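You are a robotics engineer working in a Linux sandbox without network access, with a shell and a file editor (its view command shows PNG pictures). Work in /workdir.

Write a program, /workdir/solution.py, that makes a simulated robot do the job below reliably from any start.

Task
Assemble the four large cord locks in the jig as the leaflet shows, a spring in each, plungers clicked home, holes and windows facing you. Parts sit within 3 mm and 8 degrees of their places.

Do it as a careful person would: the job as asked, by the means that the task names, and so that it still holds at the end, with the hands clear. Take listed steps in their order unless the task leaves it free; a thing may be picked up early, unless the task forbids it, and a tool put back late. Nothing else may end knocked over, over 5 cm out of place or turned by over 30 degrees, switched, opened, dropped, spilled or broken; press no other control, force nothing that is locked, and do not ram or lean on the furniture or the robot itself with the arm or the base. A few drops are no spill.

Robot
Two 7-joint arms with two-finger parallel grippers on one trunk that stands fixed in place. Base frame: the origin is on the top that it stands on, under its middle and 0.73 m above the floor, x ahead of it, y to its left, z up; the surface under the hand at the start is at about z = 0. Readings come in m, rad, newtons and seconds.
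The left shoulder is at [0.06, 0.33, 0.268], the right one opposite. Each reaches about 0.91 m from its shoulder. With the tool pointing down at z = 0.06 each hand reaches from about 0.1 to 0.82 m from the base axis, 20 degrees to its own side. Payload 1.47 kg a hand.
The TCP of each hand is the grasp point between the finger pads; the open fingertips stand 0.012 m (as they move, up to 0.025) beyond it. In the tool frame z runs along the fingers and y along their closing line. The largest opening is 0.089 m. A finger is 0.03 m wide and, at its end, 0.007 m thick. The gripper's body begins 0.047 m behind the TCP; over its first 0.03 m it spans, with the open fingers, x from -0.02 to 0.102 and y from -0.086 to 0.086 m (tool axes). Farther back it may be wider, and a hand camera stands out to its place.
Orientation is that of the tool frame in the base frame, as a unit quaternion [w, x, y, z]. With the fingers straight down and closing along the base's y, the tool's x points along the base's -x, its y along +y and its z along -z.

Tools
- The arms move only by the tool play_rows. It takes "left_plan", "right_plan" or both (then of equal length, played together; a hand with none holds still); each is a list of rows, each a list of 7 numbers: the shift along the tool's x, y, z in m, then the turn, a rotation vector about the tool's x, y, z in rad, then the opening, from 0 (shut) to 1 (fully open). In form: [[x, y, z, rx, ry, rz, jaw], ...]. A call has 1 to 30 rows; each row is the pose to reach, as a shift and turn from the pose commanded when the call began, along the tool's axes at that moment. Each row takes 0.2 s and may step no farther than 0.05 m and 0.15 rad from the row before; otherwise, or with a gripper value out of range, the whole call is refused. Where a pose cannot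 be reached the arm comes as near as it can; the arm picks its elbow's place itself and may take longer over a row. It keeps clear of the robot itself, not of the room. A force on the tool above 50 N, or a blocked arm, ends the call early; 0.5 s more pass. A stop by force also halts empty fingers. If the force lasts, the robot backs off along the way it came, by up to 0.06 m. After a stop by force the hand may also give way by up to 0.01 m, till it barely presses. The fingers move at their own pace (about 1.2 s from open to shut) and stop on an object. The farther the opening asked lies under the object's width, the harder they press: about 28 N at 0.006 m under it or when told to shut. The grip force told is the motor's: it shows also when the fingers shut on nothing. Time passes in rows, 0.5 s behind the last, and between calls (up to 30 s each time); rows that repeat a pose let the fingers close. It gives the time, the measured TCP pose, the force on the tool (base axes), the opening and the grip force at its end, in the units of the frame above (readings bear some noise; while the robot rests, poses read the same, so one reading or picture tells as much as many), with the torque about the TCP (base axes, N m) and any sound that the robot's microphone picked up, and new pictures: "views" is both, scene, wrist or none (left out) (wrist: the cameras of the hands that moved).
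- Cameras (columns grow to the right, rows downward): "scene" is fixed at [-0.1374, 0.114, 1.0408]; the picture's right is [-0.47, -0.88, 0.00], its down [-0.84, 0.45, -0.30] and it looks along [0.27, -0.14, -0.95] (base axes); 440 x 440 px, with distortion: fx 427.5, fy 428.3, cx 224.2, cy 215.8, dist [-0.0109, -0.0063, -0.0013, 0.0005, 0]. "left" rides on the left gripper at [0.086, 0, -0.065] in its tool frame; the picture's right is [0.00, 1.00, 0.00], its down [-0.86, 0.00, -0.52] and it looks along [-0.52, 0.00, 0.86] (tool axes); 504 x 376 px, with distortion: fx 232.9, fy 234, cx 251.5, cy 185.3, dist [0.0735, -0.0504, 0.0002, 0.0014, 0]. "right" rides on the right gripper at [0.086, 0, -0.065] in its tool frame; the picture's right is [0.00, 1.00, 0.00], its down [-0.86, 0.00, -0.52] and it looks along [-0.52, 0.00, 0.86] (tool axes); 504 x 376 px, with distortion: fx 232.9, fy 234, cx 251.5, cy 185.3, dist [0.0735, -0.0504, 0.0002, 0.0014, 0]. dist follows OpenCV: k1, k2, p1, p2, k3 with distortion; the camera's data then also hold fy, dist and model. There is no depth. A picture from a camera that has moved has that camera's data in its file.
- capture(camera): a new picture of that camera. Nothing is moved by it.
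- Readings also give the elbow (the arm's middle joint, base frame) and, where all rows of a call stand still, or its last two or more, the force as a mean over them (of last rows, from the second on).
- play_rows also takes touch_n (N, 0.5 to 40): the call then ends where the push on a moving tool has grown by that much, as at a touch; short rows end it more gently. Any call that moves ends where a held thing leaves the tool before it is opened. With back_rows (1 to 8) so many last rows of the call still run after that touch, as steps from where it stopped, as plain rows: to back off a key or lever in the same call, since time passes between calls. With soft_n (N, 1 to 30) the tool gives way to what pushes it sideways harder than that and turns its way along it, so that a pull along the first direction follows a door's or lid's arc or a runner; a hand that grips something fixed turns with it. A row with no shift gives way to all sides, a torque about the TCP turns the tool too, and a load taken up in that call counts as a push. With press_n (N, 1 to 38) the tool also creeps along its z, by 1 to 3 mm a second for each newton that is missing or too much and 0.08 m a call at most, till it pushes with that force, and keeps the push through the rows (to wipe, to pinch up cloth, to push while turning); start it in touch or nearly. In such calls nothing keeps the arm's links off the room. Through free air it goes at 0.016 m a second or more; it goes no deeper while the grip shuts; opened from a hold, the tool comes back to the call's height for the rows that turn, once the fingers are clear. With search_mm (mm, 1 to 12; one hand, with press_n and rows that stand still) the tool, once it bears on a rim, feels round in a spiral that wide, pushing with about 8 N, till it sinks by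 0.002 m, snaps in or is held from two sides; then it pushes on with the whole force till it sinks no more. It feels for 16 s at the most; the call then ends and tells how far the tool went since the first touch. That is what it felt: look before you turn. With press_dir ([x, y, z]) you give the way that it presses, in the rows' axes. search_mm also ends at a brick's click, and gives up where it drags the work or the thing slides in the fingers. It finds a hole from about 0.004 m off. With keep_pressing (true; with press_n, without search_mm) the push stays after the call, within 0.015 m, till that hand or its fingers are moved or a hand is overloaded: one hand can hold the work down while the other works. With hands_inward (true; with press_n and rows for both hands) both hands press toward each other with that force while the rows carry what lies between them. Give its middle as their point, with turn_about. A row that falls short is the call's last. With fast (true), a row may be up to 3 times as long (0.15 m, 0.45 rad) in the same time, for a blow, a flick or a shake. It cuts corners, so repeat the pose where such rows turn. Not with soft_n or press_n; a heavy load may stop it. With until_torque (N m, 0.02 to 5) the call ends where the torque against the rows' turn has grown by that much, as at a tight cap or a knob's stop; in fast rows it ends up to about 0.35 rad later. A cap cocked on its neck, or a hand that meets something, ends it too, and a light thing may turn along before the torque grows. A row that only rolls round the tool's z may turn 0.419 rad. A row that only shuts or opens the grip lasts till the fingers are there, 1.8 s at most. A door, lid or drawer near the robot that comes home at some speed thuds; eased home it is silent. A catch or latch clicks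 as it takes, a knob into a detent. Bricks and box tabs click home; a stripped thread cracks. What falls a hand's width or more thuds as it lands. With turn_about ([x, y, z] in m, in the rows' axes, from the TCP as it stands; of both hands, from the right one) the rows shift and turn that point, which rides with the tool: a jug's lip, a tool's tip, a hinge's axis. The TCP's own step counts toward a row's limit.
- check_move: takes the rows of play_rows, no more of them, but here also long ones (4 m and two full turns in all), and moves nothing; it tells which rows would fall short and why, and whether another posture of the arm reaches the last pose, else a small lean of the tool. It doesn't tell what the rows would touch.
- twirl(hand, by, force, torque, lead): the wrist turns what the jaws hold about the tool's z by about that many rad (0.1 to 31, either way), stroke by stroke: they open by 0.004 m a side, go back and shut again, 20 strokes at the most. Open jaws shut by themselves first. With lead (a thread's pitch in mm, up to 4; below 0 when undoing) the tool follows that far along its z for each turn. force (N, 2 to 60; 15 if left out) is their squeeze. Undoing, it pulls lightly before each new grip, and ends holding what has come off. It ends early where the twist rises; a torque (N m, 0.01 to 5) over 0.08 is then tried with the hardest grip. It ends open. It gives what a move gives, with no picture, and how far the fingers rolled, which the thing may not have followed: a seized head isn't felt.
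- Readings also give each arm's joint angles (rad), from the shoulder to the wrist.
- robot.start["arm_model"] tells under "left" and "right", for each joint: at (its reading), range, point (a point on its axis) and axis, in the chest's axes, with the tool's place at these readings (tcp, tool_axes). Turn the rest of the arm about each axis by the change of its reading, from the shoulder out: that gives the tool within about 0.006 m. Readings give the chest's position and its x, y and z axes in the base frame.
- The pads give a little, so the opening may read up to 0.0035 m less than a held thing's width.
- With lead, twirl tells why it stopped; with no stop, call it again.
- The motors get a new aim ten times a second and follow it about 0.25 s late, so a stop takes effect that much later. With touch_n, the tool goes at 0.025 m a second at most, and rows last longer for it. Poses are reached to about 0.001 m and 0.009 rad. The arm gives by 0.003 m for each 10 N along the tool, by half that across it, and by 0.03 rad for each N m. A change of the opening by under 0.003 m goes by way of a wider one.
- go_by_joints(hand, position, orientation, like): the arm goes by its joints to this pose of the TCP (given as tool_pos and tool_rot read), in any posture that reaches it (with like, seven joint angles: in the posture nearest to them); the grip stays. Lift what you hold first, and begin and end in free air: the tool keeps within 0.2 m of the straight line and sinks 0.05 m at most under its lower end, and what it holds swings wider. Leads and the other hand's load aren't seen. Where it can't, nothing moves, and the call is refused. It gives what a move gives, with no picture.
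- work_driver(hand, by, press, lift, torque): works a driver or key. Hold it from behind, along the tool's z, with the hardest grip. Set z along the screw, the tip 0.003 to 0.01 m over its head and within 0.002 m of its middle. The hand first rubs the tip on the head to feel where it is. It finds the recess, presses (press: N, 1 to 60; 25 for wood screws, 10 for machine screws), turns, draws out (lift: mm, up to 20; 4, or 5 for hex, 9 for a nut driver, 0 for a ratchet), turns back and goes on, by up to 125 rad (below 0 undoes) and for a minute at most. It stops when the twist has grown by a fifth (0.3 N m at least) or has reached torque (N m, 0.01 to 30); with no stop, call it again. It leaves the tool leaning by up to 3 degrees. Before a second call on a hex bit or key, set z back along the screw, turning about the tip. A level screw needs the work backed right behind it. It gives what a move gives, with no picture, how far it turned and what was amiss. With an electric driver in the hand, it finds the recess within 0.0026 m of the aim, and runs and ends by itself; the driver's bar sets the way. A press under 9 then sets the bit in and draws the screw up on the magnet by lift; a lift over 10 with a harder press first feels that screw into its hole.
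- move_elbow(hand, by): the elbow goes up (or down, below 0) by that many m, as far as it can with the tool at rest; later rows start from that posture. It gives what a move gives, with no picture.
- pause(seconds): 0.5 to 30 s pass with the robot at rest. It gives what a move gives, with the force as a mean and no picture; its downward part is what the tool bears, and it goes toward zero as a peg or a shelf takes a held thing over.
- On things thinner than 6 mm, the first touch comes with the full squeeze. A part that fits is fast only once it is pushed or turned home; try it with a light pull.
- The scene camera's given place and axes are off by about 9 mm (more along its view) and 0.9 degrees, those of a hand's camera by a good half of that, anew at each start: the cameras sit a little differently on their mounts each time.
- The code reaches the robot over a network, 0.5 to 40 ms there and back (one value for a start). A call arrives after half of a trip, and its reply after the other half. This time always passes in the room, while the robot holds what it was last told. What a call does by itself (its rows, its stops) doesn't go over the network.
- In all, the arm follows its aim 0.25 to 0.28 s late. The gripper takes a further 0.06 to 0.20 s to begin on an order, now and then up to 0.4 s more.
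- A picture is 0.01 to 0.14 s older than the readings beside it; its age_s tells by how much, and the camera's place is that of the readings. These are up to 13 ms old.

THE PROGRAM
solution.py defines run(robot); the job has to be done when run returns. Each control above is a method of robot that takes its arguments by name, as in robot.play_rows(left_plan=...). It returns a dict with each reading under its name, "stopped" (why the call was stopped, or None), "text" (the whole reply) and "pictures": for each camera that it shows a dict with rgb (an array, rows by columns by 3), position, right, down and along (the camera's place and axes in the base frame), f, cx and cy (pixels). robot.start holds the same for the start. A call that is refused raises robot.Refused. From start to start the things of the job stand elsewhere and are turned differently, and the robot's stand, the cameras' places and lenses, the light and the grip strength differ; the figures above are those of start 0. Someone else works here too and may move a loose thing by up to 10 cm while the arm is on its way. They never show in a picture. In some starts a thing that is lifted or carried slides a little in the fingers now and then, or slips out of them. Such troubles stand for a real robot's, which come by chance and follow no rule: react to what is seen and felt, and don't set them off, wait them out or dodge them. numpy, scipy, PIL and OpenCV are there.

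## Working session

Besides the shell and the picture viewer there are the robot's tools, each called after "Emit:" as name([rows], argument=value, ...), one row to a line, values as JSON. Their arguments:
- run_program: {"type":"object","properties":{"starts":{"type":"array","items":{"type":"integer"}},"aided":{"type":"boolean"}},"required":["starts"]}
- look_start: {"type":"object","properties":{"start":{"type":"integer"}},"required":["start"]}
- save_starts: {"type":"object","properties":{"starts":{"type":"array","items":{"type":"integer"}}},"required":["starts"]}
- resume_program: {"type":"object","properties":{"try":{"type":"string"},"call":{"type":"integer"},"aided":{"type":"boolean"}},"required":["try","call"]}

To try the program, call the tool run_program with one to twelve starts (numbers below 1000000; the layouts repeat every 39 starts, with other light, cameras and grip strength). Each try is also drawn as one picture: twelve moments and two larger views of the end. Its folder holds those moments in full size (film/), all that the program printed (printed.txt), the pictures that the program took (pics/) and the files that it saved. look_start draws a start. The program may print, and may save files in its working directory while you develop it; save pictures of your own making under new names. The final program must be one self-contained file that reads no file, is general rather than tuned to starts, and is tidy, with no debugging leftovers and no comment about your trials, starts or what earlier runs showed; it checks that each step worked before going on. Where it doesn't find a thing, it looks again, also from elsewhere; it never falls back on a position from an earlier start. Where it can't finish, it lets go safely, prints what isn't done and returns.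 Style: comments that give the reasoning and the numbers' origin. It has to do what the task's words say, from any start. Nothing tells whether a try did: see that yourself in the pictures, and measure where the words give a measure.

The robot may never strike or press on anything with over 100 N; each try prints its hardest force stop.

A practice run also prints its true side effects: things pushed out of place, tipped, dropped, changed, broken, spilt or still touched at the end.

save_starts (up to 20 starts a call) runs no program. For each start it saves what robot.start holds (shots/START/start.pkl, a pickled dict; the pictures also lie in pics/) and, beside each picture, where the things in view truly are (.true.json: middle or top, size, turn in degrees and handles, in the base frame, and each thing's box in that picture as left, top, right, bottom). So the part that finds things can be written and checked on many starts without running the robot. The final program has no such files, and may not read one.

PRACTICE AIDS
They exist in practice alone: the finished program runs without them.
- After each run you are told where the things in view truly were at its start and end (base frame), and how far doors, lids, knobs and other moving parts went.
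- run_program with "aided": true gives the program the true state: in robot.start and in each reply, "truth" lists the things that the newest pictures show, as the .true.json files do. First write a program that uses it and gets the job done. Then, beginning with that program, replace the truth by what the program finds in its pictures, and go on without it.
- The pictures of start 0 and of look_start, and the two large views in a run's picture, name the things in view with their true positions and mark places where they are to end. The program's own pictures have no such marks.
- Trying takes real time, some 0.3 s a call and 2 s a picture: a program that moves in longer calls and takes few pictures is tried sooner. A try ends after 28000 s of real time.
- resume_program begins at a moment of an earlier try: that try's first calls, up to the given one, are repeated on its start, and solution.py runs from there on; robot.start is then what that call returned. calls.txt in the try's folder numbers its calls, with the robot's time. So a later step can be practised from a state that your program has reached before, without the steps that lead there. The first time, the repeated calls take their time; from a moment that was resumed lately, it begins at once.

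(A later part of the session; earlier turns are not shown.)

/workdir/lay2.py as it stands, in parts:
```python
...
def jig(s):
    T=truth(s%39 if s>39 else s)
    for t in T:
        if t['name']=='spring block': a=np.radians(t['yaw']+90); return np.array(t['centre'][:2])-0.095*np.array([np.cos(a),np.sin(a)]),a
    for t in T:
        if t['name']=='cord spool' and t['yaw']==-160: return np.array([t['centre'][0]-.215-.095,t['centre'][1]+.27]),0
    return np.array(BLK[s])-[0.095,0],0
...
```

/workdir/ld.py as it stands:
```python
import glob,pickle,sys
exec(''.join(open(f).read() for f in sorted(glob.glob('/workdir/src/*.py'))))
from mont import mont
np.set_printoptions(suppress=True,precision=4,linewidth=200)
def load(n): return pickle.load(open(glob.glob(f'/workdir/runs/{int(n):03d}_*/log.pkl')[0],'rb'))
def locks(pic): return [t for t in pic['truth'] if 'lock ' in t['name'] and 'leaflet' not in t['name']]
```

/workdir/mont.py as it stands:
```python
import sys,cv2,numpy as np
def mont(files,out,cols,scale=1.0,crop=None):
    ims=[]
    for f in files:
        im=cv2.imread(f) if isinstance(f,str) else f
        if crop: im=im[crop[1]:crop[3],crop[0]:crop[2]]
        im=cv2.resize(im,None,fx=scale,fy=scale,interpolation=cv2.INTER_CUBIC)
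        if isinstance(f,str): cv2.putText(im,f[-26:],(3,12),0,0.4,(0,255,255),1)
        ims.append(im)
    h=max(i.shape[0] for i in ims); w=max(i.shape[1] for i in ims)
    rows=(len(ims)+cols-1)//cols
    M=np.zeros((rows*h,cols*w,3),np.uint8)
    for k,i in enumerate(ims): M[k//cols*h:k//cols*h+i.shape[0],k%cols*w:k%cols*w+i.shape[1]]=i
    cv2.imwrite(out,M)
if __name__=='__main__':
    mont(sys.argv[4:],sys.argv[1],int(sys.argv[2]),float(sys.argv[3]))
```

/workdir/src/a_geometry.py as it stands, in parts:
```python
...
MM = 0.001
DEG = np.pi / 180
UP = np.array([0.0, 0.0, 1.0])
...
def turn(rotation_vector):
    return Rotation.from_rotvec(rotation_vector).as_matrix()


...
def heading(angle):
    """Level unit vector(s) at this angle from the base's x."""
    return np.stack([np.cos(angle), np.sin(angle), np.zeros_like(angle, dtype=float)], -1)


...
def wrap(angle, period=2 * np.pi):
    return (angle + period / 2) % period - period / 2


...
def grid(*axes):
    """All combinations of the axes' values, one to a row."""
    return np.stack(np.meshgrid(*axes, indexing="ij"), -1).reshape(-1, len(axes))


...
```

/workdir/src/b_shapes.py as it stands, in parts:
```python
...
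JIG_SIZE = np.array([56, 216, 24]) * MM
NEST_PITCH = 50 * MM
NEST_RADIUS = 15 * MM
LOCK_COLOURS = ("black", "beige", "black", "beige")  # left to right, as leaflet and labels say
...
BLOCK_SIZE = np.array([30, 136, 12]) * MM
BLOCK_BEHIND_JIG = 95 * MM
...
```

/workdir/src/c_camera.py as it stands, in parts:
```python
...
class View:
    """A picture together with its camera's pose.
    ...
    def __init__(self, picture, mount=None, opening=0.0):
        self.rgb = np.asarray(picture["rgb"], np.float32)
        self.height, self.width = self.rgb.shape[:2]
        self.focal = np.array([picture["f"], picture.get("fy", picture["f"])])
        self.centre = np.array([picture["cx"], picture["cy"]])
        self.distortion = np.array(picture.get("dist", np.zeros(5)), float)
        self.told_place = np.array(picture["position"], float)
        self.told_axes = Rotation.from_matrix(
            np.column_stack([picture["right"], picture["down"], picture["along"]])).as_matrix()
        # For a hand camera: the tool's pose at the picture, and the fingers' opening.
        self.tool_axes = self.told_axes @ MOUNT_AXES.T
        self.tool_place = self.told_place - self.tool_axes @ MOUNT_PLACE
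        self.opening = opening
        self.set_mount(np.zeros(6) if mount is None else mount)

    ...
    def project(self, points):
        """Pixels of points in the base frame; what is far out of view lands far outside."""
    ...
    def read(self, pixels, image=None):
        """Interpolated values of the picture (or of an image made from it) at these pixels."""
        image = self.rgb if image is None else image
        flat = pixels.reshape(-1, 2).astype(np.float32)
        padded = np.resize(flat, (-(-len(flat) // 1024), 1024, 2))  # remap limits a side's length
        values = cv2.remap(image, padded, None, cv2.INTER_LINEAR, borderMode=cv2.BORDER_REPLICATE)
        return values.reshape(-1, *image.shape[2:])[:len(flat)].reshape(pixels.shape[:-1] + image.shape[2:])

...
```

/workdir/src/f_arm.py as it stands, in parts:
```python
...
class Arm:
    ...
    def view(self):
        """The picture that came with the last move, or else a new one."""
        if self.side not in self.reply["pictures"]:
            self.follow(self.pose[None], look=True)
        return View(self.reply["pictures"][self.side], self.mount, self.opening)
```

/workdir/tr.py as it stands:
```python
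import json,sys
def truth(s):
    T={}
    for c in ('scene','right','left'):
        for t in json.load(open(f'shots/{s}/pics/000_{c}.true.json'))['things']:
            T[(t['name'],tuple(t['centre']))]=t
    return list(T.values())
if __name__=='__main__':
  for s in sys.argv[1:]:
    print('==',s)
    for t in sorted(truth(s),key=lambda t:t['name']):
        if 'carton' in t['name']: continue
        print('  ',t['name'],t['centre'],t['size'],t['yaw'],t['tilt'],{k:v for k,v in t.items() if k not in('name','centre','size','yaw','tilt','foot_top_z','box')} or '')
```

View /workdir/v/a.png

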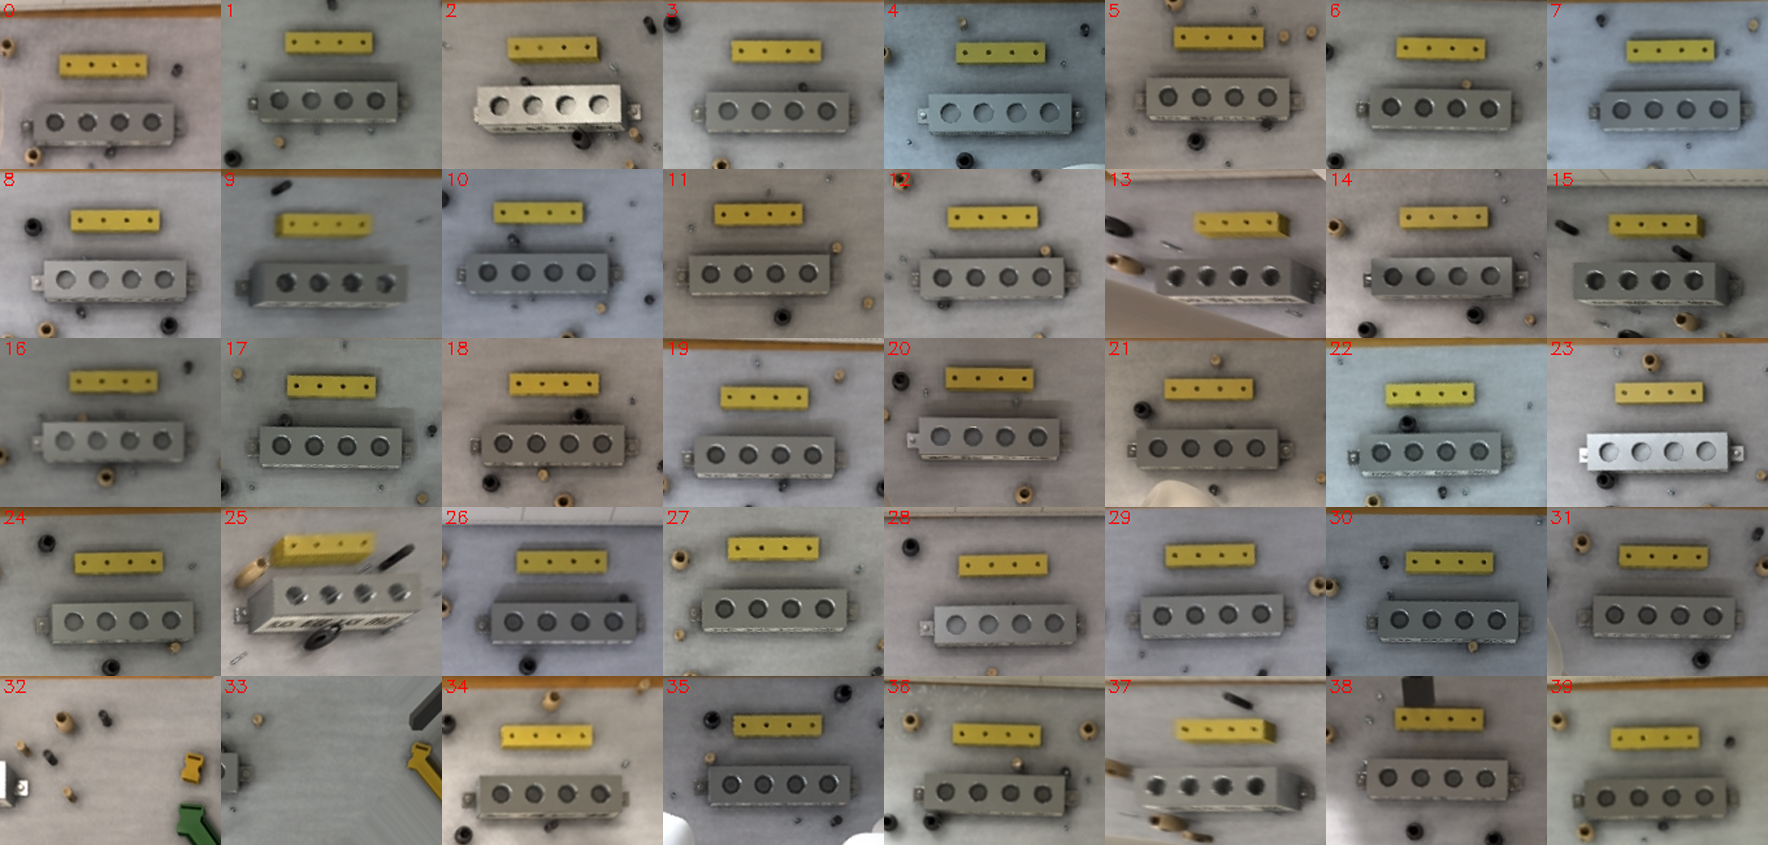

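```bash
cd /workdir && cat > s2.py <<'E'
from ld import *
L=pickle.load(open('runs/010_start47/log.pkl','rb'))
for i,e in enumerate(L): print(i,e['cam'],e['tag'],round(e['opening'],4),e['part'] and e['part'][:2])
L2=pickle.load(open('runs/010_start61/log.pkl','rb'))
mont([e['pic']['rgb'][...,::-1].copy() for e in L[:4]+L2[:2]],'v/a.png',3,1.2)
E
python s2.py
```

```text
0 left locate_jig/travel/move 0.0887 None
1 left locate_jig/travel/move 0.045 None
2 left locate_jig/travel/move 0.0207 None
3 left locate_jig/travel/move 0.0886 None
4 left seat_shell/fetch/inspect/travel/move 0.058 ('shell', 'black')
5 left seat_shell/fetch/pick/travel/move 0.0361 ('shell', 'black')
6 left seat_shell/bring_over/travel/move 0.0269 ('shell', 'black')
7 left seat_shell/look_at_nest/straight 0.0364 None
8 left seat_shell/fetch/find/look_somewhere_new/travel/move 0.0885 None
9 left seat_shell/fetch/inspect/travel/move 0.0586 ('shell', 'beige')
10 left seat_shell/fetch/pick/travel/move 0.0364 ('shell', 'beige')
11 left seat_shell/fetch/set_down/travel/move 0.0265 ('shell', 'black')
12 left seat_shell/fetch/inspect/travel/move 0.0583 ('shell', 'beige')
13 left seat_shell/fetch/pick/travel/move 0.0364 ('shell', 'beige')
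14 left seat_shell/bring_over/travel/move 0.0268 ('shell', 'beige')
15 left seat_shell/look_at_nest/straight 0.0364 None
16 left seat_shell/fetch/inspect/travel/move 0.0585 ('shell', 'black')
17 left seat_shell/fetch/inspect/travel/move 0.0585 ('shell', 'black')
18 left seat_shell/fetch/pick/travel/move 0.0365 ('shell', 'black')
19 left seat_shell/bring_over/travel/move 0.0268 ('shell', 'black')
20 left seat_shell/look_at_nest/straight 0.0365 None
21 left seat_shell/fetch/inspect/travel/move 0.0583 ('shell', 'beige')
22 left seat_shell/fetch/pick/travel/move 0.0365 ('shell', 'beige')
23 left seat_shell/bring_over/travel/move 0.0269 ('shell', 'beige')
24 left seat_shell/look_at_nest/straight 0.0364 None
25 left drop_spring/fetch/inspect/travel/move 0.0364 ('spring', None)
26 left drop_spring/fetch/pick/travel/move 0.0152 ('spring', None)
27 left drop_spring/bring_over/travel/move 0.0063 ('spring', None)
28 left drop_spring/travel/move 0.0151 None
29 left drop_spring/fetch/inspect/travel/move 0.0373 ('spring', None)
30 left drop_spring/fetch/pick/travel/move 0.0153 ('spring', None)
31 left drop_spring/bring_over/travel/move 0.0063 ('spring', None)
32 left drop_spring/travel/move 0.0151 None
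33 left drop_spring/fetch/inspect/travel/move 0.0372 ('spring', None)
34 left drop_spring/fetch/pick/travel/move 0.015 ('spring', None)
35 left drop_spring/bring_over/travel/move 0.0068 ('spring', None)
36 left drop_spring/travel/move 0.0154 None
37 left drop_spring/fetch/find/look_somewhere_new/travel/move 0.0889 None
38 left drop_spring/fetch/find/look_somewhere_new/travel/move 0.0889 None
39 left drop_spring/fetch/find/look_somewhere_new/travel/move 0.0889 None
40 left drop_spring/fetch/find/look_somewhere_new/travel/move 0.0889 None
41 left drop_spring/fetch/inspect/travel/move 0.0372 ('spring', None)
42 left drop_spring/fetch/pick/travel/move 0.0147 ('spring', None)
43 left drop_spring/bring_over/travel/move 0.0069 ('spring', None)
44 left drop_spring/travel/move 0.015 None
45 left click_plunger/fetch/inspect/travel/move 0.0441 ('plunger', 'black')
46 left click_plunger/fetch/inspect/travel/move 0.0441 ('plunger', 'black')
47 left click_plunger/fetch/pick/travel/move 0.022 ('plunger', 'black')
48 left click_plunger/fetch/inspect/travel/move 0.0442 ('plunger', 'black')
49 left click_plunger/fetch/inspect/travel/move 0.0442 ('plunger', 'black')
50 left click_plunger/fetch/inspect/travel/move 0.0442 ('plunger', 'black')
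51 left click_plunger/fetch/pick/travel/move 0.0222 ('plunger', 'black')
52 left click_plunger/bring_over/travel/move 0.0144 ('plunger', 'black')
53 left click_plunger/look_at_nest/straight 0.0363 None
54 left click_plunger/fetch/inspect/travel/move 0.0442 ('plunger', 'beige')
55 left click_plunger/fetch/inspect/travel/move 0.0442 ('plunger', 'beige')
56 left click_plunger/fetch/pick/travel/move 0.0225 ('plunger', 'beige')
57 left click_plunger/fetch/set_down/travel/move 0.0143 ('plunger', 'beige')
58 left click_plunger/fetch/inspect/travel/move 0.0446 ('plunger', 'beige')
59 left click_plunger/fetch/inspect/travel/move 0.0446 ('plunger', 'beige')
60 left click_plunger/fetch/pick/travel/move 0.0224 ('plunger', 'beige')
61 left click_plunger/bring_over/travel/move 0.0143 ('plunger', 'beige')
62 left click_plunger/look_at_nest/straight 0.0363 None
63 left click_plunger/fetch/find/look_somewhere_new/travel/move 0.0887 None
64 left click_plunger/fetch/inspect/travel/move 0.0437 ('plunger', 'black')
65 left click_plunger/fetch/inspect/travel/move 0.0437 ('plunger', 'black')
66 left click_plunger/fetch/pick/travel/move 0.0216 ('plunger', 'black')
67 left click_plunger/bring_over/travel/move 0.0145 ('plunger', 'black')
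68 left click_plunger/look_at_nest/straight 0.0357 None
69 left click_plunger/fetch/inspect/travel/move 0.0439 ('plunger', 'beige')
70 left click_plunger/fetch/inspect/travel/move 0.0439 ('plunger', 'beige')
71 left click_plunger/fetch/pick/travel/move 0.0219 ('plunger', 'beige')
72 left click_plunger/fetch/set_down/travel/move 0.0144 ('plunger', 'beige')
73 left click_plunger/fetch/inspect/travel/move 0.0444 ('plunger', 'beige')
74 left click_plunger/fetch/inspect/travel/move 0.0444 ('plunger', 'beige')
75 left click_plunger/fetch/pick/travel/move 0.0223 ('plunger', 'beige')
76 left click_plunger/bring_over/travel/move 0.0143 ('plunger', 'beige')
77 left click_plunger/look_at_nest/straight 0.0358 None
```

View /workdir/v/a.png

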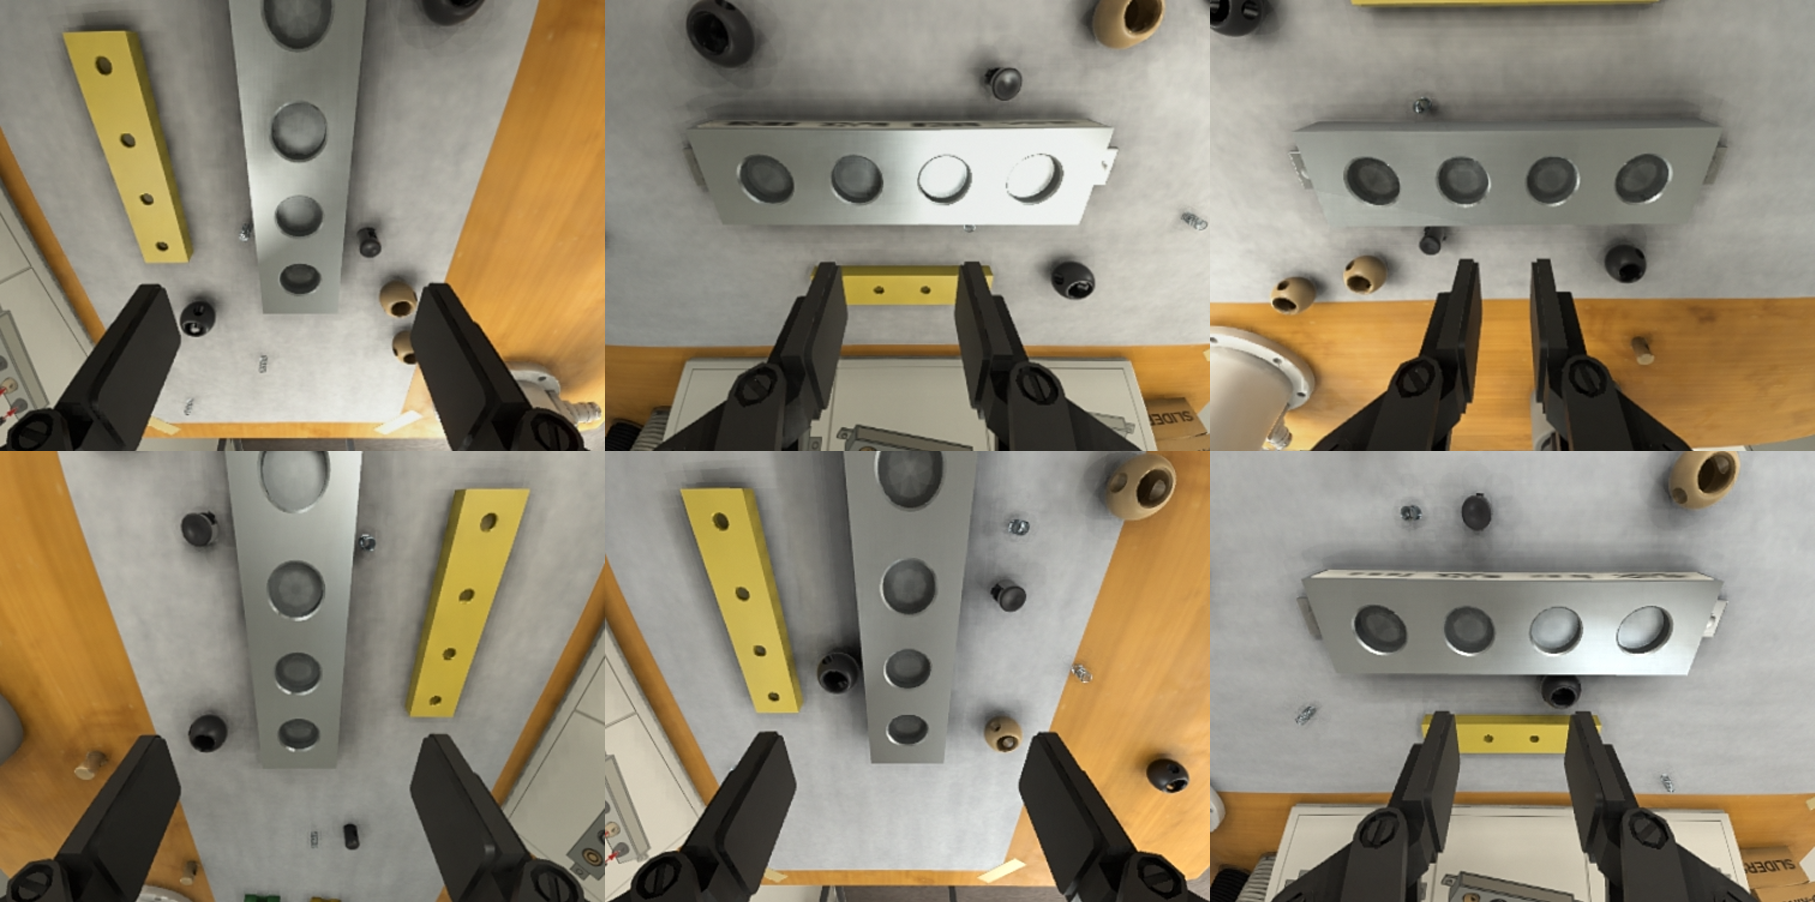

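```bash
cd /workdir && grep -n -i "blocked\|setback" -B2 runs/010_start61/printed.txt | cut -c1-260 | head -60; python - <<'E'
import pickle,numpy as np
st=pickle.load(open('shots/22/start.pkl','rb'))
np.set_printoptions(suppress=True,precision=3,linewidth=200)
for k,v in st['arm_model']['right'].items(): print(k,np.array(v))
print({k:v for k,v in st.items() if k not in('pictures','arm_model','text')})
E
```

```text
62-39 [69+2.9] seat_shell/fetch/find/look_somewhere_new/travel/move t84 r 11 [ 529.8 -606.1  139.6] [59.5  0.2] o 0.0887 F [-0.7, 0.1, 0.9] 
63-     #13  
64:41 [72+3.4] seat_shell/fetch/find/look_somewhere_new/travel/move t88 r 19 [ 236.7 -287.6  137.9] [147.4  -0.3] o 0.0887 F [0.3, 0.7, -1.1] {'stopped': 'stopped in row 16 (right hand): the arm was blocked (forearm on something outside); the co'}
65-     #14  
66:setback: the right arm was stopped on its way
67:43 [76+2.1] seat_shell/fetch/find/look_somewhere_new/travel/move t91 r 7 [ 228.6 -287.4  137.4] [149.   0.] o 0.0887 F [-0.7, -1.0, -0.7] {'stopped': 'stopped in row 4 (right hand): the arm was blocked (forearm on something outside); the com'}
68-     #15  
69:setback: the right arm was stopped on its way
70:45 [78+2.2] seat_shell/fetch/find/look_somewhere_new/travel/move t93 r 7 [ 223.  -286.6  137.8] [149.7  -0. ] o 0.0887 F [-1.3, 0.1, -0.2] {'stopped': 'stopped in row 4 (right hand): the arm was blocked (forearm on something outside); the com'}
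71-     #16  
72:setback: the right arm was stopped on its way
--
109-71 [124+2.3] seat_shell/look_at_nest/straight t142 r 6 [ 374.3 -396.    80.2] [44.9  0. ] o 0.0366 F [-0.9, -0.2, -0.1] 
110-     #26 shell [0.375, -0.396, 0.026] y135 t0 
111:73 [126+2.5] drop_spring/fetch/inspect/travel/move t145 r 17 [ 418.5 -374.8   83.9] [67.9 28.5] o 0.0366 F [-0.2, 0.0, -0.4] {'stopped': 'stopped in row 7 (right hand): the arm was blocked (forearm on something outside); the com'}
112-     #27 spring [0.431, -0.372, 0.007] y-105 t0 
113:setback: the right arm was stopped on its way
114:75 [129+2.8] drop_spring/fetch/inspect/travel/move t148 r 18 [ 427.4 -372.1   84.2] [72.1 33.6] o 0.0366 F [0.3, 0.1, 0.5] {'stopped': 'stopped in row 9 (right hand): the arm was blocked (forearm on something outside); the com'}
115-     #28 spring [0.431, -0.372, 0.007] y-105 t0 
116:setback: the right arm was stopped on its way
--
144-99 [171+2.7] drop_spring/travel/move t190 r 13 [ 505.5 -405.4   81.4] [45.  0.] o 0.015 F [-0.1, -0.2, -0.6] 
145-     #36  
146:101 [174+2.9] drop_spring/fetch/inspect/travel/move t193 r 18 [ 341.6 -397.2   82.1] [76.2 24.8] o 0.0372 F [0.6, 0.1, 0.3] {'stopped': 'stopped in row 8 (right hand): the arm was blocked (forearm on something outside); the com'}
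147-     #37 spring [0.266, -0.394, 0.007] y110 t0 
148:setback: the right arm was stopped on its way
at [-0.994 -0.434  0.346  2.172  0.146  1.382  2.436]
range [[-3.054  3.054]
 [-2.025  2.059]
 [-3.054  3.054]
 [-0.052  3.159]
 [-3.054  3.054]
 [-1.658  3.107]
 [-3.054  3.054]]
point [[ 0.06  -0.33   0.   ]
 [ 0.06  -0.33   0.   ]
 [-0.007 -0.227  0.266]
 [ 0.032 -0.255  0.287]
 [ 0.307 -0.473  0.298]
 [ 0.307 -0.473  0.298]
 [ 0.365 -0.523  0.201]]
axis [[ 0.     0.     1.   ]
 [ 0.838  0.545  0.   ]
 [-0.229  0.352  0.907]
 [ 0.621  0.771 -0.143]
 [ 0.748 -0.637 -0.187]
 [ 0.648  0.761  0.   ]
 [ 0.     0.    -1.   ]]
slides [False False False False False False False]
tcp [ 0.365 -0.523  0.051]
tool_axes [[-1. -0. -0.]
 [-0.  1.  0.]
 [ 0.  0. -1.]]
{'stopped': None, 't': 0.0, 'left_tool_pos': [0.3882, -0.0518, 0.3085], 'left_tool_rot': [0.0, 0.0, 1.0, 0.0], 'left_wrist_force': [0.3, 0.3, 0.5], 'left_moment': [-0.02, -0.01, 0.04], 'left_opening': 0.0887, 'left_grip_force': 0.0, 'left_joint angles': [0.663, 0.084, 0.206, 1.714, -0.017, 1.347, -2.267], 'left_elbow': [0.1105, 0.2757, 0.5579], 'right_tool_pos': [0.3646, -0.5227, 0.3189], 'right_tool_rot': [0.0, 0.0, 1.0, 0.0], 'right_wrist_force': [0.3, 0.3, -0.2], 'right_moment': [-0.01, 0.0, -0.01], 'right_opening': 0.0887, 'right_grip_force': 0.0, 'right_joint angles': [-0.995, -0.433, 0.346, 2.171, 0.147, 1.382, 2.436], 'right_elbow': [0.0326, -0.2555, 0.5566], 'chest position': [-0.0001, 0.0001, 0.268], 'chest axes': [[1.0, 0.0, 0.0], [0.0, 1.0, 0.0], [0.0, 0.0, 1.0]]}
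```

```bash
cd /workdir && ls runs/010_start61 runs/010_start61/film; python tr.py 22 | cut -c1-150; python -c "
from mont import mont
mont(['shots/22/pics/000_scene.png'],'v/a.png',1,2)"
```

```text
runs/010_start61:
calls.txt
film
film.png
log.pkl
pics
printed.txt
solution.py

runs/010_start61/film:
00_0s.png
01_11s.png
02_35s.png
03_47s.png
04_58s.png
05_77s.png
06_91s.png
07_118s.png
08_133s.png
09_148s.png
10_177s.png
11_193s.png
== 22
   cord lock leaflet [0.224, -0.653, 0.133] [0.42, 0.193, 0.265] 134.0 0 
   green buckle body [0.191, -0.138, 0.006] [0.039, 0.013, 0.046] 130.0 90 
   large lock plunger [0.346, -0.262, 0.01] [0.014, 0.014, 0.019] -160.0 0 
   large lock plunger [0.573, -0.271, 0.01] [0.014, 0.014, 0.019] -13.0 0 
   large lock plunger [0.456, -0.396, 0.01] [0.014, 0.014, 0.019] 131.0 0 
   large lock plunger [0.313, -0.295, 0.01] [0.014, 0.014, 0.019] -9.0 0 
   large lock shell [0.677, -0.388, 0.011] [0.027, 0.027, 0.022] -119.0 0 
   large lock shell [0.542, -0.459, 0.011] [0.027, 0.027, 0.022] 84.0 0 
   large lock shell [0.419, -0.507, 0.011] [0.027, 0.027, 0.022] -115.0 0 
   large lock shell [0.456, -0.323, 0.011] [0.027, 0.027, 0.022] 128.0 0 
   lock spring [0.266, -0.394, 0.007] [0.007, 0.007, 0.014] 110.0 0 
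   red buckle body [0.145, -0.079, 0.006] [0.023, 0.011, 0.038] 145.0 90 
   spring block [0.361, -0.516, 0.006] [0.136, 0.03, 0.012] 135.0 0 
   yellow buckle body [0.132, -0.194, 0.006] [0.027, 0.012, 0.04] 121.0 90 
```

View /workdir/runs/010_start61/film.png

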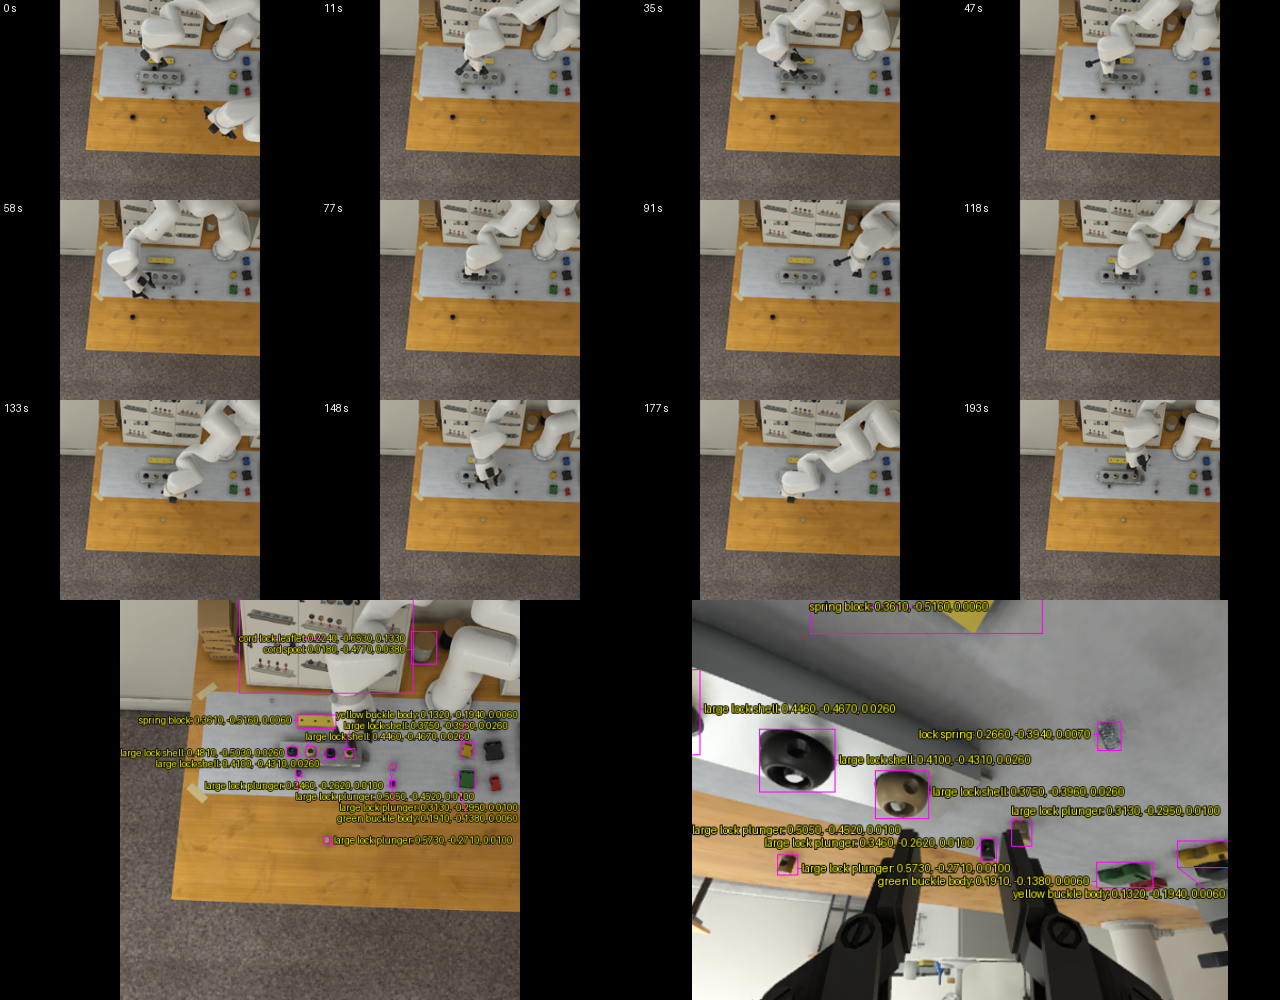

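```bash
cd /workdir && cat > src/d_vision.py <<'E'


# ---------------------------------------------------------------- finding the jig

def edge_field(image, blur, floor):
    """Edges as complex numbers: the phase is twice the normal's angle (so dark-to-light and
    light-to-dark are alike), the size peaks near 1 on any edge that is well above `floor` a pixel."""
    smooth = cv2.GaussianBlur(image, (0, 0), blur).reshape(*image.shape[:2], -1)
    down, right = np.gradient(smooth, axis=(0, 1))
    field = ((right + 1j * down) ** 2).mean(-1)
    size = np.sqrt(np.abs(field)) + 1e-9
    peak = cv2.dilate(size, np.ones((2 * int(blur + 1) + 1,) * 2))
    return (field / size / np.hypot(peak, floor)).astype(np.complex64)


def ring_response(field, radius):
    """At each pixel, how much of a circle of this radius (in pixels) the edges draw round it."""
    rows, columns = np.mgrid[-int(radius) - 2:int(radius) + 3, -int(radius) - 2:int(radius) + 3]
    weight = np.maximum(1 - np.abs(np.hypot(rows, columns) - radius), 0)
    kernel = weight / weight.sum() * np.exp(2j * np.arctan2(rows, columns))
    return cv2.filter2D(field.real, -1, kernel.real) + cv2.filter2D(field.imag, -1, kernel.imag)


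def plan_view(view, image, xs, ys, z):
    """The image as it would look from straight above if all were at height z; x runs down the rows."""
    return view.read(view.project(grid(xs, ys, [z])), image).reshape(len(xs), len(ys), *image.shape[2:])


def peaks(score, apart, floor):
    """Indices of the local maxima above `floor`, the highest first."""
    found = np.argwhere((score == ndimage.maximum_filter(score, apart)) & (score > floor))
    return found[np.argsort(-score[tuple(found.T)])]


def nest_places(centres, yaws):
    across = (1.5 - np.arange(len(LOCK_COLOURS)))[:, None] * NEST_PITCH
    return centres[..., None, :] + across * heading(np.asarray(yaws) + np.pi / 2)[..., None, :]


def fit_nests(view, centre, yaw, reach):
    """Where, within `reach` of this guess, the picture draws four nests best: (score, centre, yaw)."""
    step = 1.5 * MM
    span = np.arange(-0.14, 0.14, step)
    plan = plan_view(view, view.logs, centre[0] + span, centre[1] + span, JIG_SIZE[2])
    rings = ring_response(edge_field(plan, 1.0, 0.02), (NEST_RADIUS - 0.7 * MM) / step)
    shifts = np.arange(-reach, reach, step)
    options = grid(shifts, shifts, [0.0], yaw + np.arange(-6, 6.1, 1) * DEG)
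    cells = (nest_places(options[:, :3], options[:, 3])[..., :2] - span[0]) / step
    scores = np.sort(view.read(cells[..., ::-1], rings), axis=1)[:, :3].mean(1)  # the weakest three decide
    best = np.argmax(scores)
    return scores[best], centre + options[best, :3], options[best, 3]


def find_jig(view):
    """The jig's centre and yaw, or None. The yellow block is easy to spot; the nests tell its front."""
    step = 4 * MM
    xs, ys = np.arange(-0.2, 0.9, step), np.arange(-0.9, 0.9, step)
    yellow = plan_view(view, view.logs[..., 1] - view.logs[..., 2], xs, ys, BLOCK_SIZE[2])
    window = grid(*[np.arange(-26, 27) * step] * 2, [0.0])

    def mean_over(yaw, ahead, left, half_length):
        inside = (np.abs(window @ turn(yaw * UP) - [ahead, left, 0])[:, :2] < [0.01, half_length]).all(1)
        return cv2.filter2D(yellow, -1, (inside / inside.sum()).reshape(53, 53))

    yaws = np.arange(0, 180, 5) * DEG
    contrast = np.array([
        np.minimum(*[mean_over(yaw, 0, side * 0.033, 0.033) for side in (-1, 1)])
        - np.mean([mean_over(yaw, side * 0.033, 0, 0.066) for side in (-1, 1)]
                  + [mean_over(yaw, 0, side * 0.088, 0.01) for side in (-1, 1)], axis=0) for yaw in yaws])
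    fits = []
    for row, column in peaks(contrast.max(0), 15, 0.25)[:4]:
        for yaw in yaws[contrast[:, row, column].argmax()] + np.array([0, np.pi]):
            fits.append(fit_nests(view, np.array([xs[row], ys[column], 0]) - BLOCK_BEHIND_JIG * heading(yaw), yaw, 0.025))
    if 'DBG' in globals(): print([round(float(contrast.max(0)[r,c]),2) for r,c in peaks(contrast.max(0), 15, 0.25)[:4]], [round(float(f[0]),2) for f in fits])
    score, centre, yaw = max(fits, key=lambda fit: fit[0], default=(0, None, None))
    return (centre, wrap(yaw)) if score > 0.3 else None
E
python - <<'E'
import re
s=open('/workdir/src/c_camera.py').read()
s=s.replace("        self.height, self.width = self.rgb.shape[:2]\n","        self.logs = np.log(self.rgb + 10)  # contrast in shade counts like contrast in light; 10 tames the grain\n        self.height, self.width = self.rgb.shape[:2]\n")
open('/workdir/src/c_camera.py','w').write(s)
E
cat > s1.py <<'E'
from ld import *
import lay2,time
import builtins
find_jig.__globals__['DBG']=1
for s in range(40):
    st=pickle.load(open(f'shots/{s}/start.pkl','rb')); v=View(st['pictures']['scene']); c,a=lay2.jig(s)
    t=time.time(); print(s,end=' '); f=find_jig(v)
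    print('     ',None if f is None else ((f[0][:2]-c)*1000).round(), f and round(wrap(f[1]-a)/DEG), f and f[0].round(3), round(time.time()-t,1))
E
python s1.py
```

```text
0 [0.81, 0.52, 0.52, 0.5] [0.68, 0.12, 0.09, 0.25, 0.02, 0.08, 0.11, 0.06]
      [-19.  12.] 0 [0.246 0.082 0.   ] 2.4
1 [0.77, 0.6, 0.59, 0.52] [0.7, 0.15, 0.05, 0.11, 0.06, 0.11, 0.07, 0.12]
      [15.  6.] 0 [0.33  0.126 0.   ] 2.3
2 [0.68, 0.61, 0.58, 0.56] [0.13, 0.57, 0.06, 0.07, 0.07, 0.12, 0.13, 0.13]
      [4. 2.] 1 [0.319 0.122 0.   ] 2.4
3 [0.84, 0.53, 0.51, 0.5] [0.77, 0.13, 0.05, 0.04, 0.05, 0.09, 0.06, 0.1]
      [-1. -3.] 0 [0.314 0.417 0.   ] 2.5
4 [0.88, 0.84, 0.74, 0.74] [0.11, 0.04, 0.06, 0.02, 0.05, 0.02, 0.05, 0.02]
      None None None 2.5
5 [0.83, 0.62, 0.54, 0.48] [0.8, 0.11, 0.06, 0.09, 0.05, 0.03, 0.05, 0.05]
      [19. -3.] 0 [0.284 0.067 0.   ] 2.4
6 [0.84, 0.69, 0.6, 0.49] [0.73, 0.12, 0.1, 0.09, 0.06, 0.05, 0.08, 0.1]
      [ 3. -3.] -1 [0.318 0.117 0.   ] 2.3
7 [0.85, 0.55, 0.55, 0.54] [0.75, 0.14, 0.11, 0.15, 0.06, 0.11, 0.06, 0.15]
      [  1. -19.] 1 [0.316 0.351 0.   ] 2.3
8 [0.81, 0.65, 0.55, 0.54] [0.72, 0.1, 0.04, 0.08, 0.07, 0.02, 0.03, 0.07]
      [-1. -5.] 0 [0.264 0.065 0.   ] 2.3
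9 [0.85, 0.52, 0.51, 0.51] [0.66, 0.13, 0.04, 0.08, 0.11, 0.1, 0.04, 0.1]
      [-8.  3.] -1 [0.307 0.223 0.   ] 2.2
10 [0.87, 0.52, 0.51, 0.51] [0.79, 0.14, 0.12, 0.11, 0.05, 0.13, 0.05, 0.11]
      [10. 24.] 0 [0.275 0.094 0.   ] 2.2
11 [0.81, 0.56, 0.51, 0.5] [0.7, 0.11, 0.07, 0.08, 0.08, 0.1, 0.05, 0.06]
      [ 9. 23.] 1 [0.274 0.093 0.   ] 2.3
12 [0.85, 0.53, 0.52, 0.51] [0.76, 0.09, 0.08, 0.06, 0.1, 0.11, 0.13, 0.05]
      [3. 4.] 1 [0.268 0.074 0.   ] 2.3
13 [0.8, 0.69, 0.59, 0.51] [0.43, 0.11, 0.14, 0.11, 0.08, 0.14, 0.23, 0.09]
      [ -1. -22.] 1 [0.214 0.448 0.   ] 2.2
14 [0.66, 0.61, 0.53, 0.52] [0.07, 0.08, 0.74, 0.1, 0.05, 0.1, 0.09, 0.08]
      [ 4. -9.] 0 [0.319 0.411 0.   ] 2.2
15 [0.83, 0.52, 0.51, 0.5] [0.67, 0.14, 0.11, 0.07, 0.11, 0.1, 0.13, 0.12]
      [-6. 13.] 0 [0.259 0.383 0.   ] 2.2
16 [0.76, 0.54, 0.45, 0.45] [0.76, 0.14, 0.09, 0.09, 0.11, 0.1, 0.08, 0.07]
      [11. -4.] 0 [0.276 0.066 0.   ] 2.2
17 [0.84, 0.55, 0.51, 0.5] [0.78, 0.16, 0.07, 0.09, 0.03, 0.01, 0.07, 0.1]
      [3. 3.] -1 [0.268 0.073 0.   ] 2.2
18 [0.85, 0.57, 0.48, 0.47] [0.75, 0.09, 0.07, 0.12, 0.05, 0.04, 0.15, 0.08]
      [ 6. -0.] 0 [0.271 0.07  0.   ] 2.2
19 [0.83, 0.56, 0.51, 0.49] [0.68, 0.09, 0.09, 0.08, 0.01, 0.04, 0.01, 0.04]
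      [-11.  15.] 0 [0.254 0.085 0.   ] 2.3
20 [0.78, 0.69, 0.54, 0.54] [0.73, 0.1, 0.08, 0.06, 0.04, 0.03, 0.04, 0.04]
      [16.  9.] -1 [0.331 0.129 0.   ] 2.2
21 [0.68, 0.64, 0.58, 0.53] [0.78, 0.14, 0.07, 0.07, 0.05, 0.11, 0.11, 0.05]
      [ 1. 13.] 0 [0.266 0.333 0.   ] 2.2
22 [0.83, 0.55, 0.54, 0.53] [0.08, 0.77, 0.02, 0.06, 0.13, 0.04, 0.06, 0.1]
      [13. -2.] 1 [ 0.441 -0.451  0.   ] 2.2
23 [0.57, 0.55, 0.5, 0.5] [0.1, 0.11, 0.51, 0.12, 0.04, 0.06, 0.04, 0.09]
      [-5. -1.] 1 [0.31  0.369 0.   ] 2.3
24 [0.8, 0.52, 0.51, 0.5] [0.73, 0.12, 0.03, 0.06, 0.13, 0.14, 0.09, 0.09]
      [ -7. -15.] 1 [0.308 0.355 0.   ] 2.2
25 [0.67, 0.54, 0.48, 0.45] [0.09, 0.55, 0.09, 0.12, 0.05, 0.08, 0.09, 0.07]
      [27. -7.] 1 [0.292 0.413 0.   ] 2.2
26 [0.85, 0.54, 0.53, 0.53] [0.71, 0.13, 0.05, 0.08, 0.06, 0.12, 0.03, 0.06]
      [ -8. -15.] 0 [0.307 0.455 0.   ] 2.2
27 [0.86, 0.67, 0.55, 0.54] [0.73, 0.1, 0.08, 0.06, 0.04, 0.09, 0.08, 0.03]
      [12.  1.] 0 [0.327 0.121 0.   ] 2.2
28 [0.82, 0.56, 0.52, 0.5] [0.73, 0.13, 0.08, 0.04, 0.11, 0.11, 0.05, 0.06]
      [-11. -14.] 1 [0.304 0.106 0.   ] 2.2
29 [0.83, 0.53, 0.51, 0.5] [0.77, 0.11, 0.05, 0.07, 0.07, 0.04, 0.03, 0.07]
      [2. 7.] 1 [0.317 0.127 0.   ] 2.2
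30 [0.84, 0.58, 0.52, 0.52] [0.74, 0.14, 0.08, 0.07, 0.08, 0.13, 0.1, 0.04]
      [ -5. -17.] -1 [0.31  0.203 0.   ] 2.3
31 [0.83, 0.59, 0.52, 0.51] [0.77, 0.12, 0.11, 0.11, 0.01, 0.12, 0.02, 0.09]
      [ 2. -7.] -1 [0.267 0.063 0.   ] 2.5
32 [0.61, 0.55, 0.52, 0.48] [0.58, 0.11, 0.07, 0.03, 0.13, 0.05, 0.13, 0.05]
      [  6. 267.] 0 [0.321 0.387 0.   ] 2.5
33 [0.88, 0.83, 0.76, 0.71] [0.73, 0.12, 0.02, 0.05, 0.0, 0.06, 0.0, 0.03]
      [ 24. 253.] -1 [0.339 0.373 0.   ] 2.4
34 [0.88, 0.59, 0.57, 0.55] [0.7, 0.13, 0.14, 0.12, 0.09, 0.13, 0.1, 0.14]
      [-13.   7.] 0 [0.252 0.077 0.   ] 2.3
35 [0.82, 0.63, 0.53, 0.5] [0.69, 0.13, 0.07, 0.1, 0.08, 0.12, 0.05, 0.11]
      [ 2. -6.] 0 [0.267 0.414 0.   ] 2.3
36 [0.85, 0.54, 0.51, 0.49] [0.74, 0.15, 0.05, 0.17, 0.09, 0.13, 0.08, 0.1]
      [-11.   1.] -1 [0.304 0.121 0.   ] 2.3
37 [0.74, 0.51, 0.48, 0.47] [0.61, 0.1, 0.14, 0.04, 0.05, 0.1, 0.1, 0.04]
      [-3.  2.] 0 [0.262 0.072 0.   ] 2.3
38 [0.8, 0.56, 0.56, 0.53] [0.78, 0.19, 0.11, 0.12, 0.04, 0.1, 0.04, 0.1]
      [12. -0.] -1 [0.327 0.12  0.   ] 2.4
39 [0.88, 0.6, 0.52, 0.47] [0.73, 0.16, 0.07, 0.11, 0.04, 0.19, 0.1, 0.1]
      [-17.   4.] 1 [0.248 0.074 0.   ] 2.3
```

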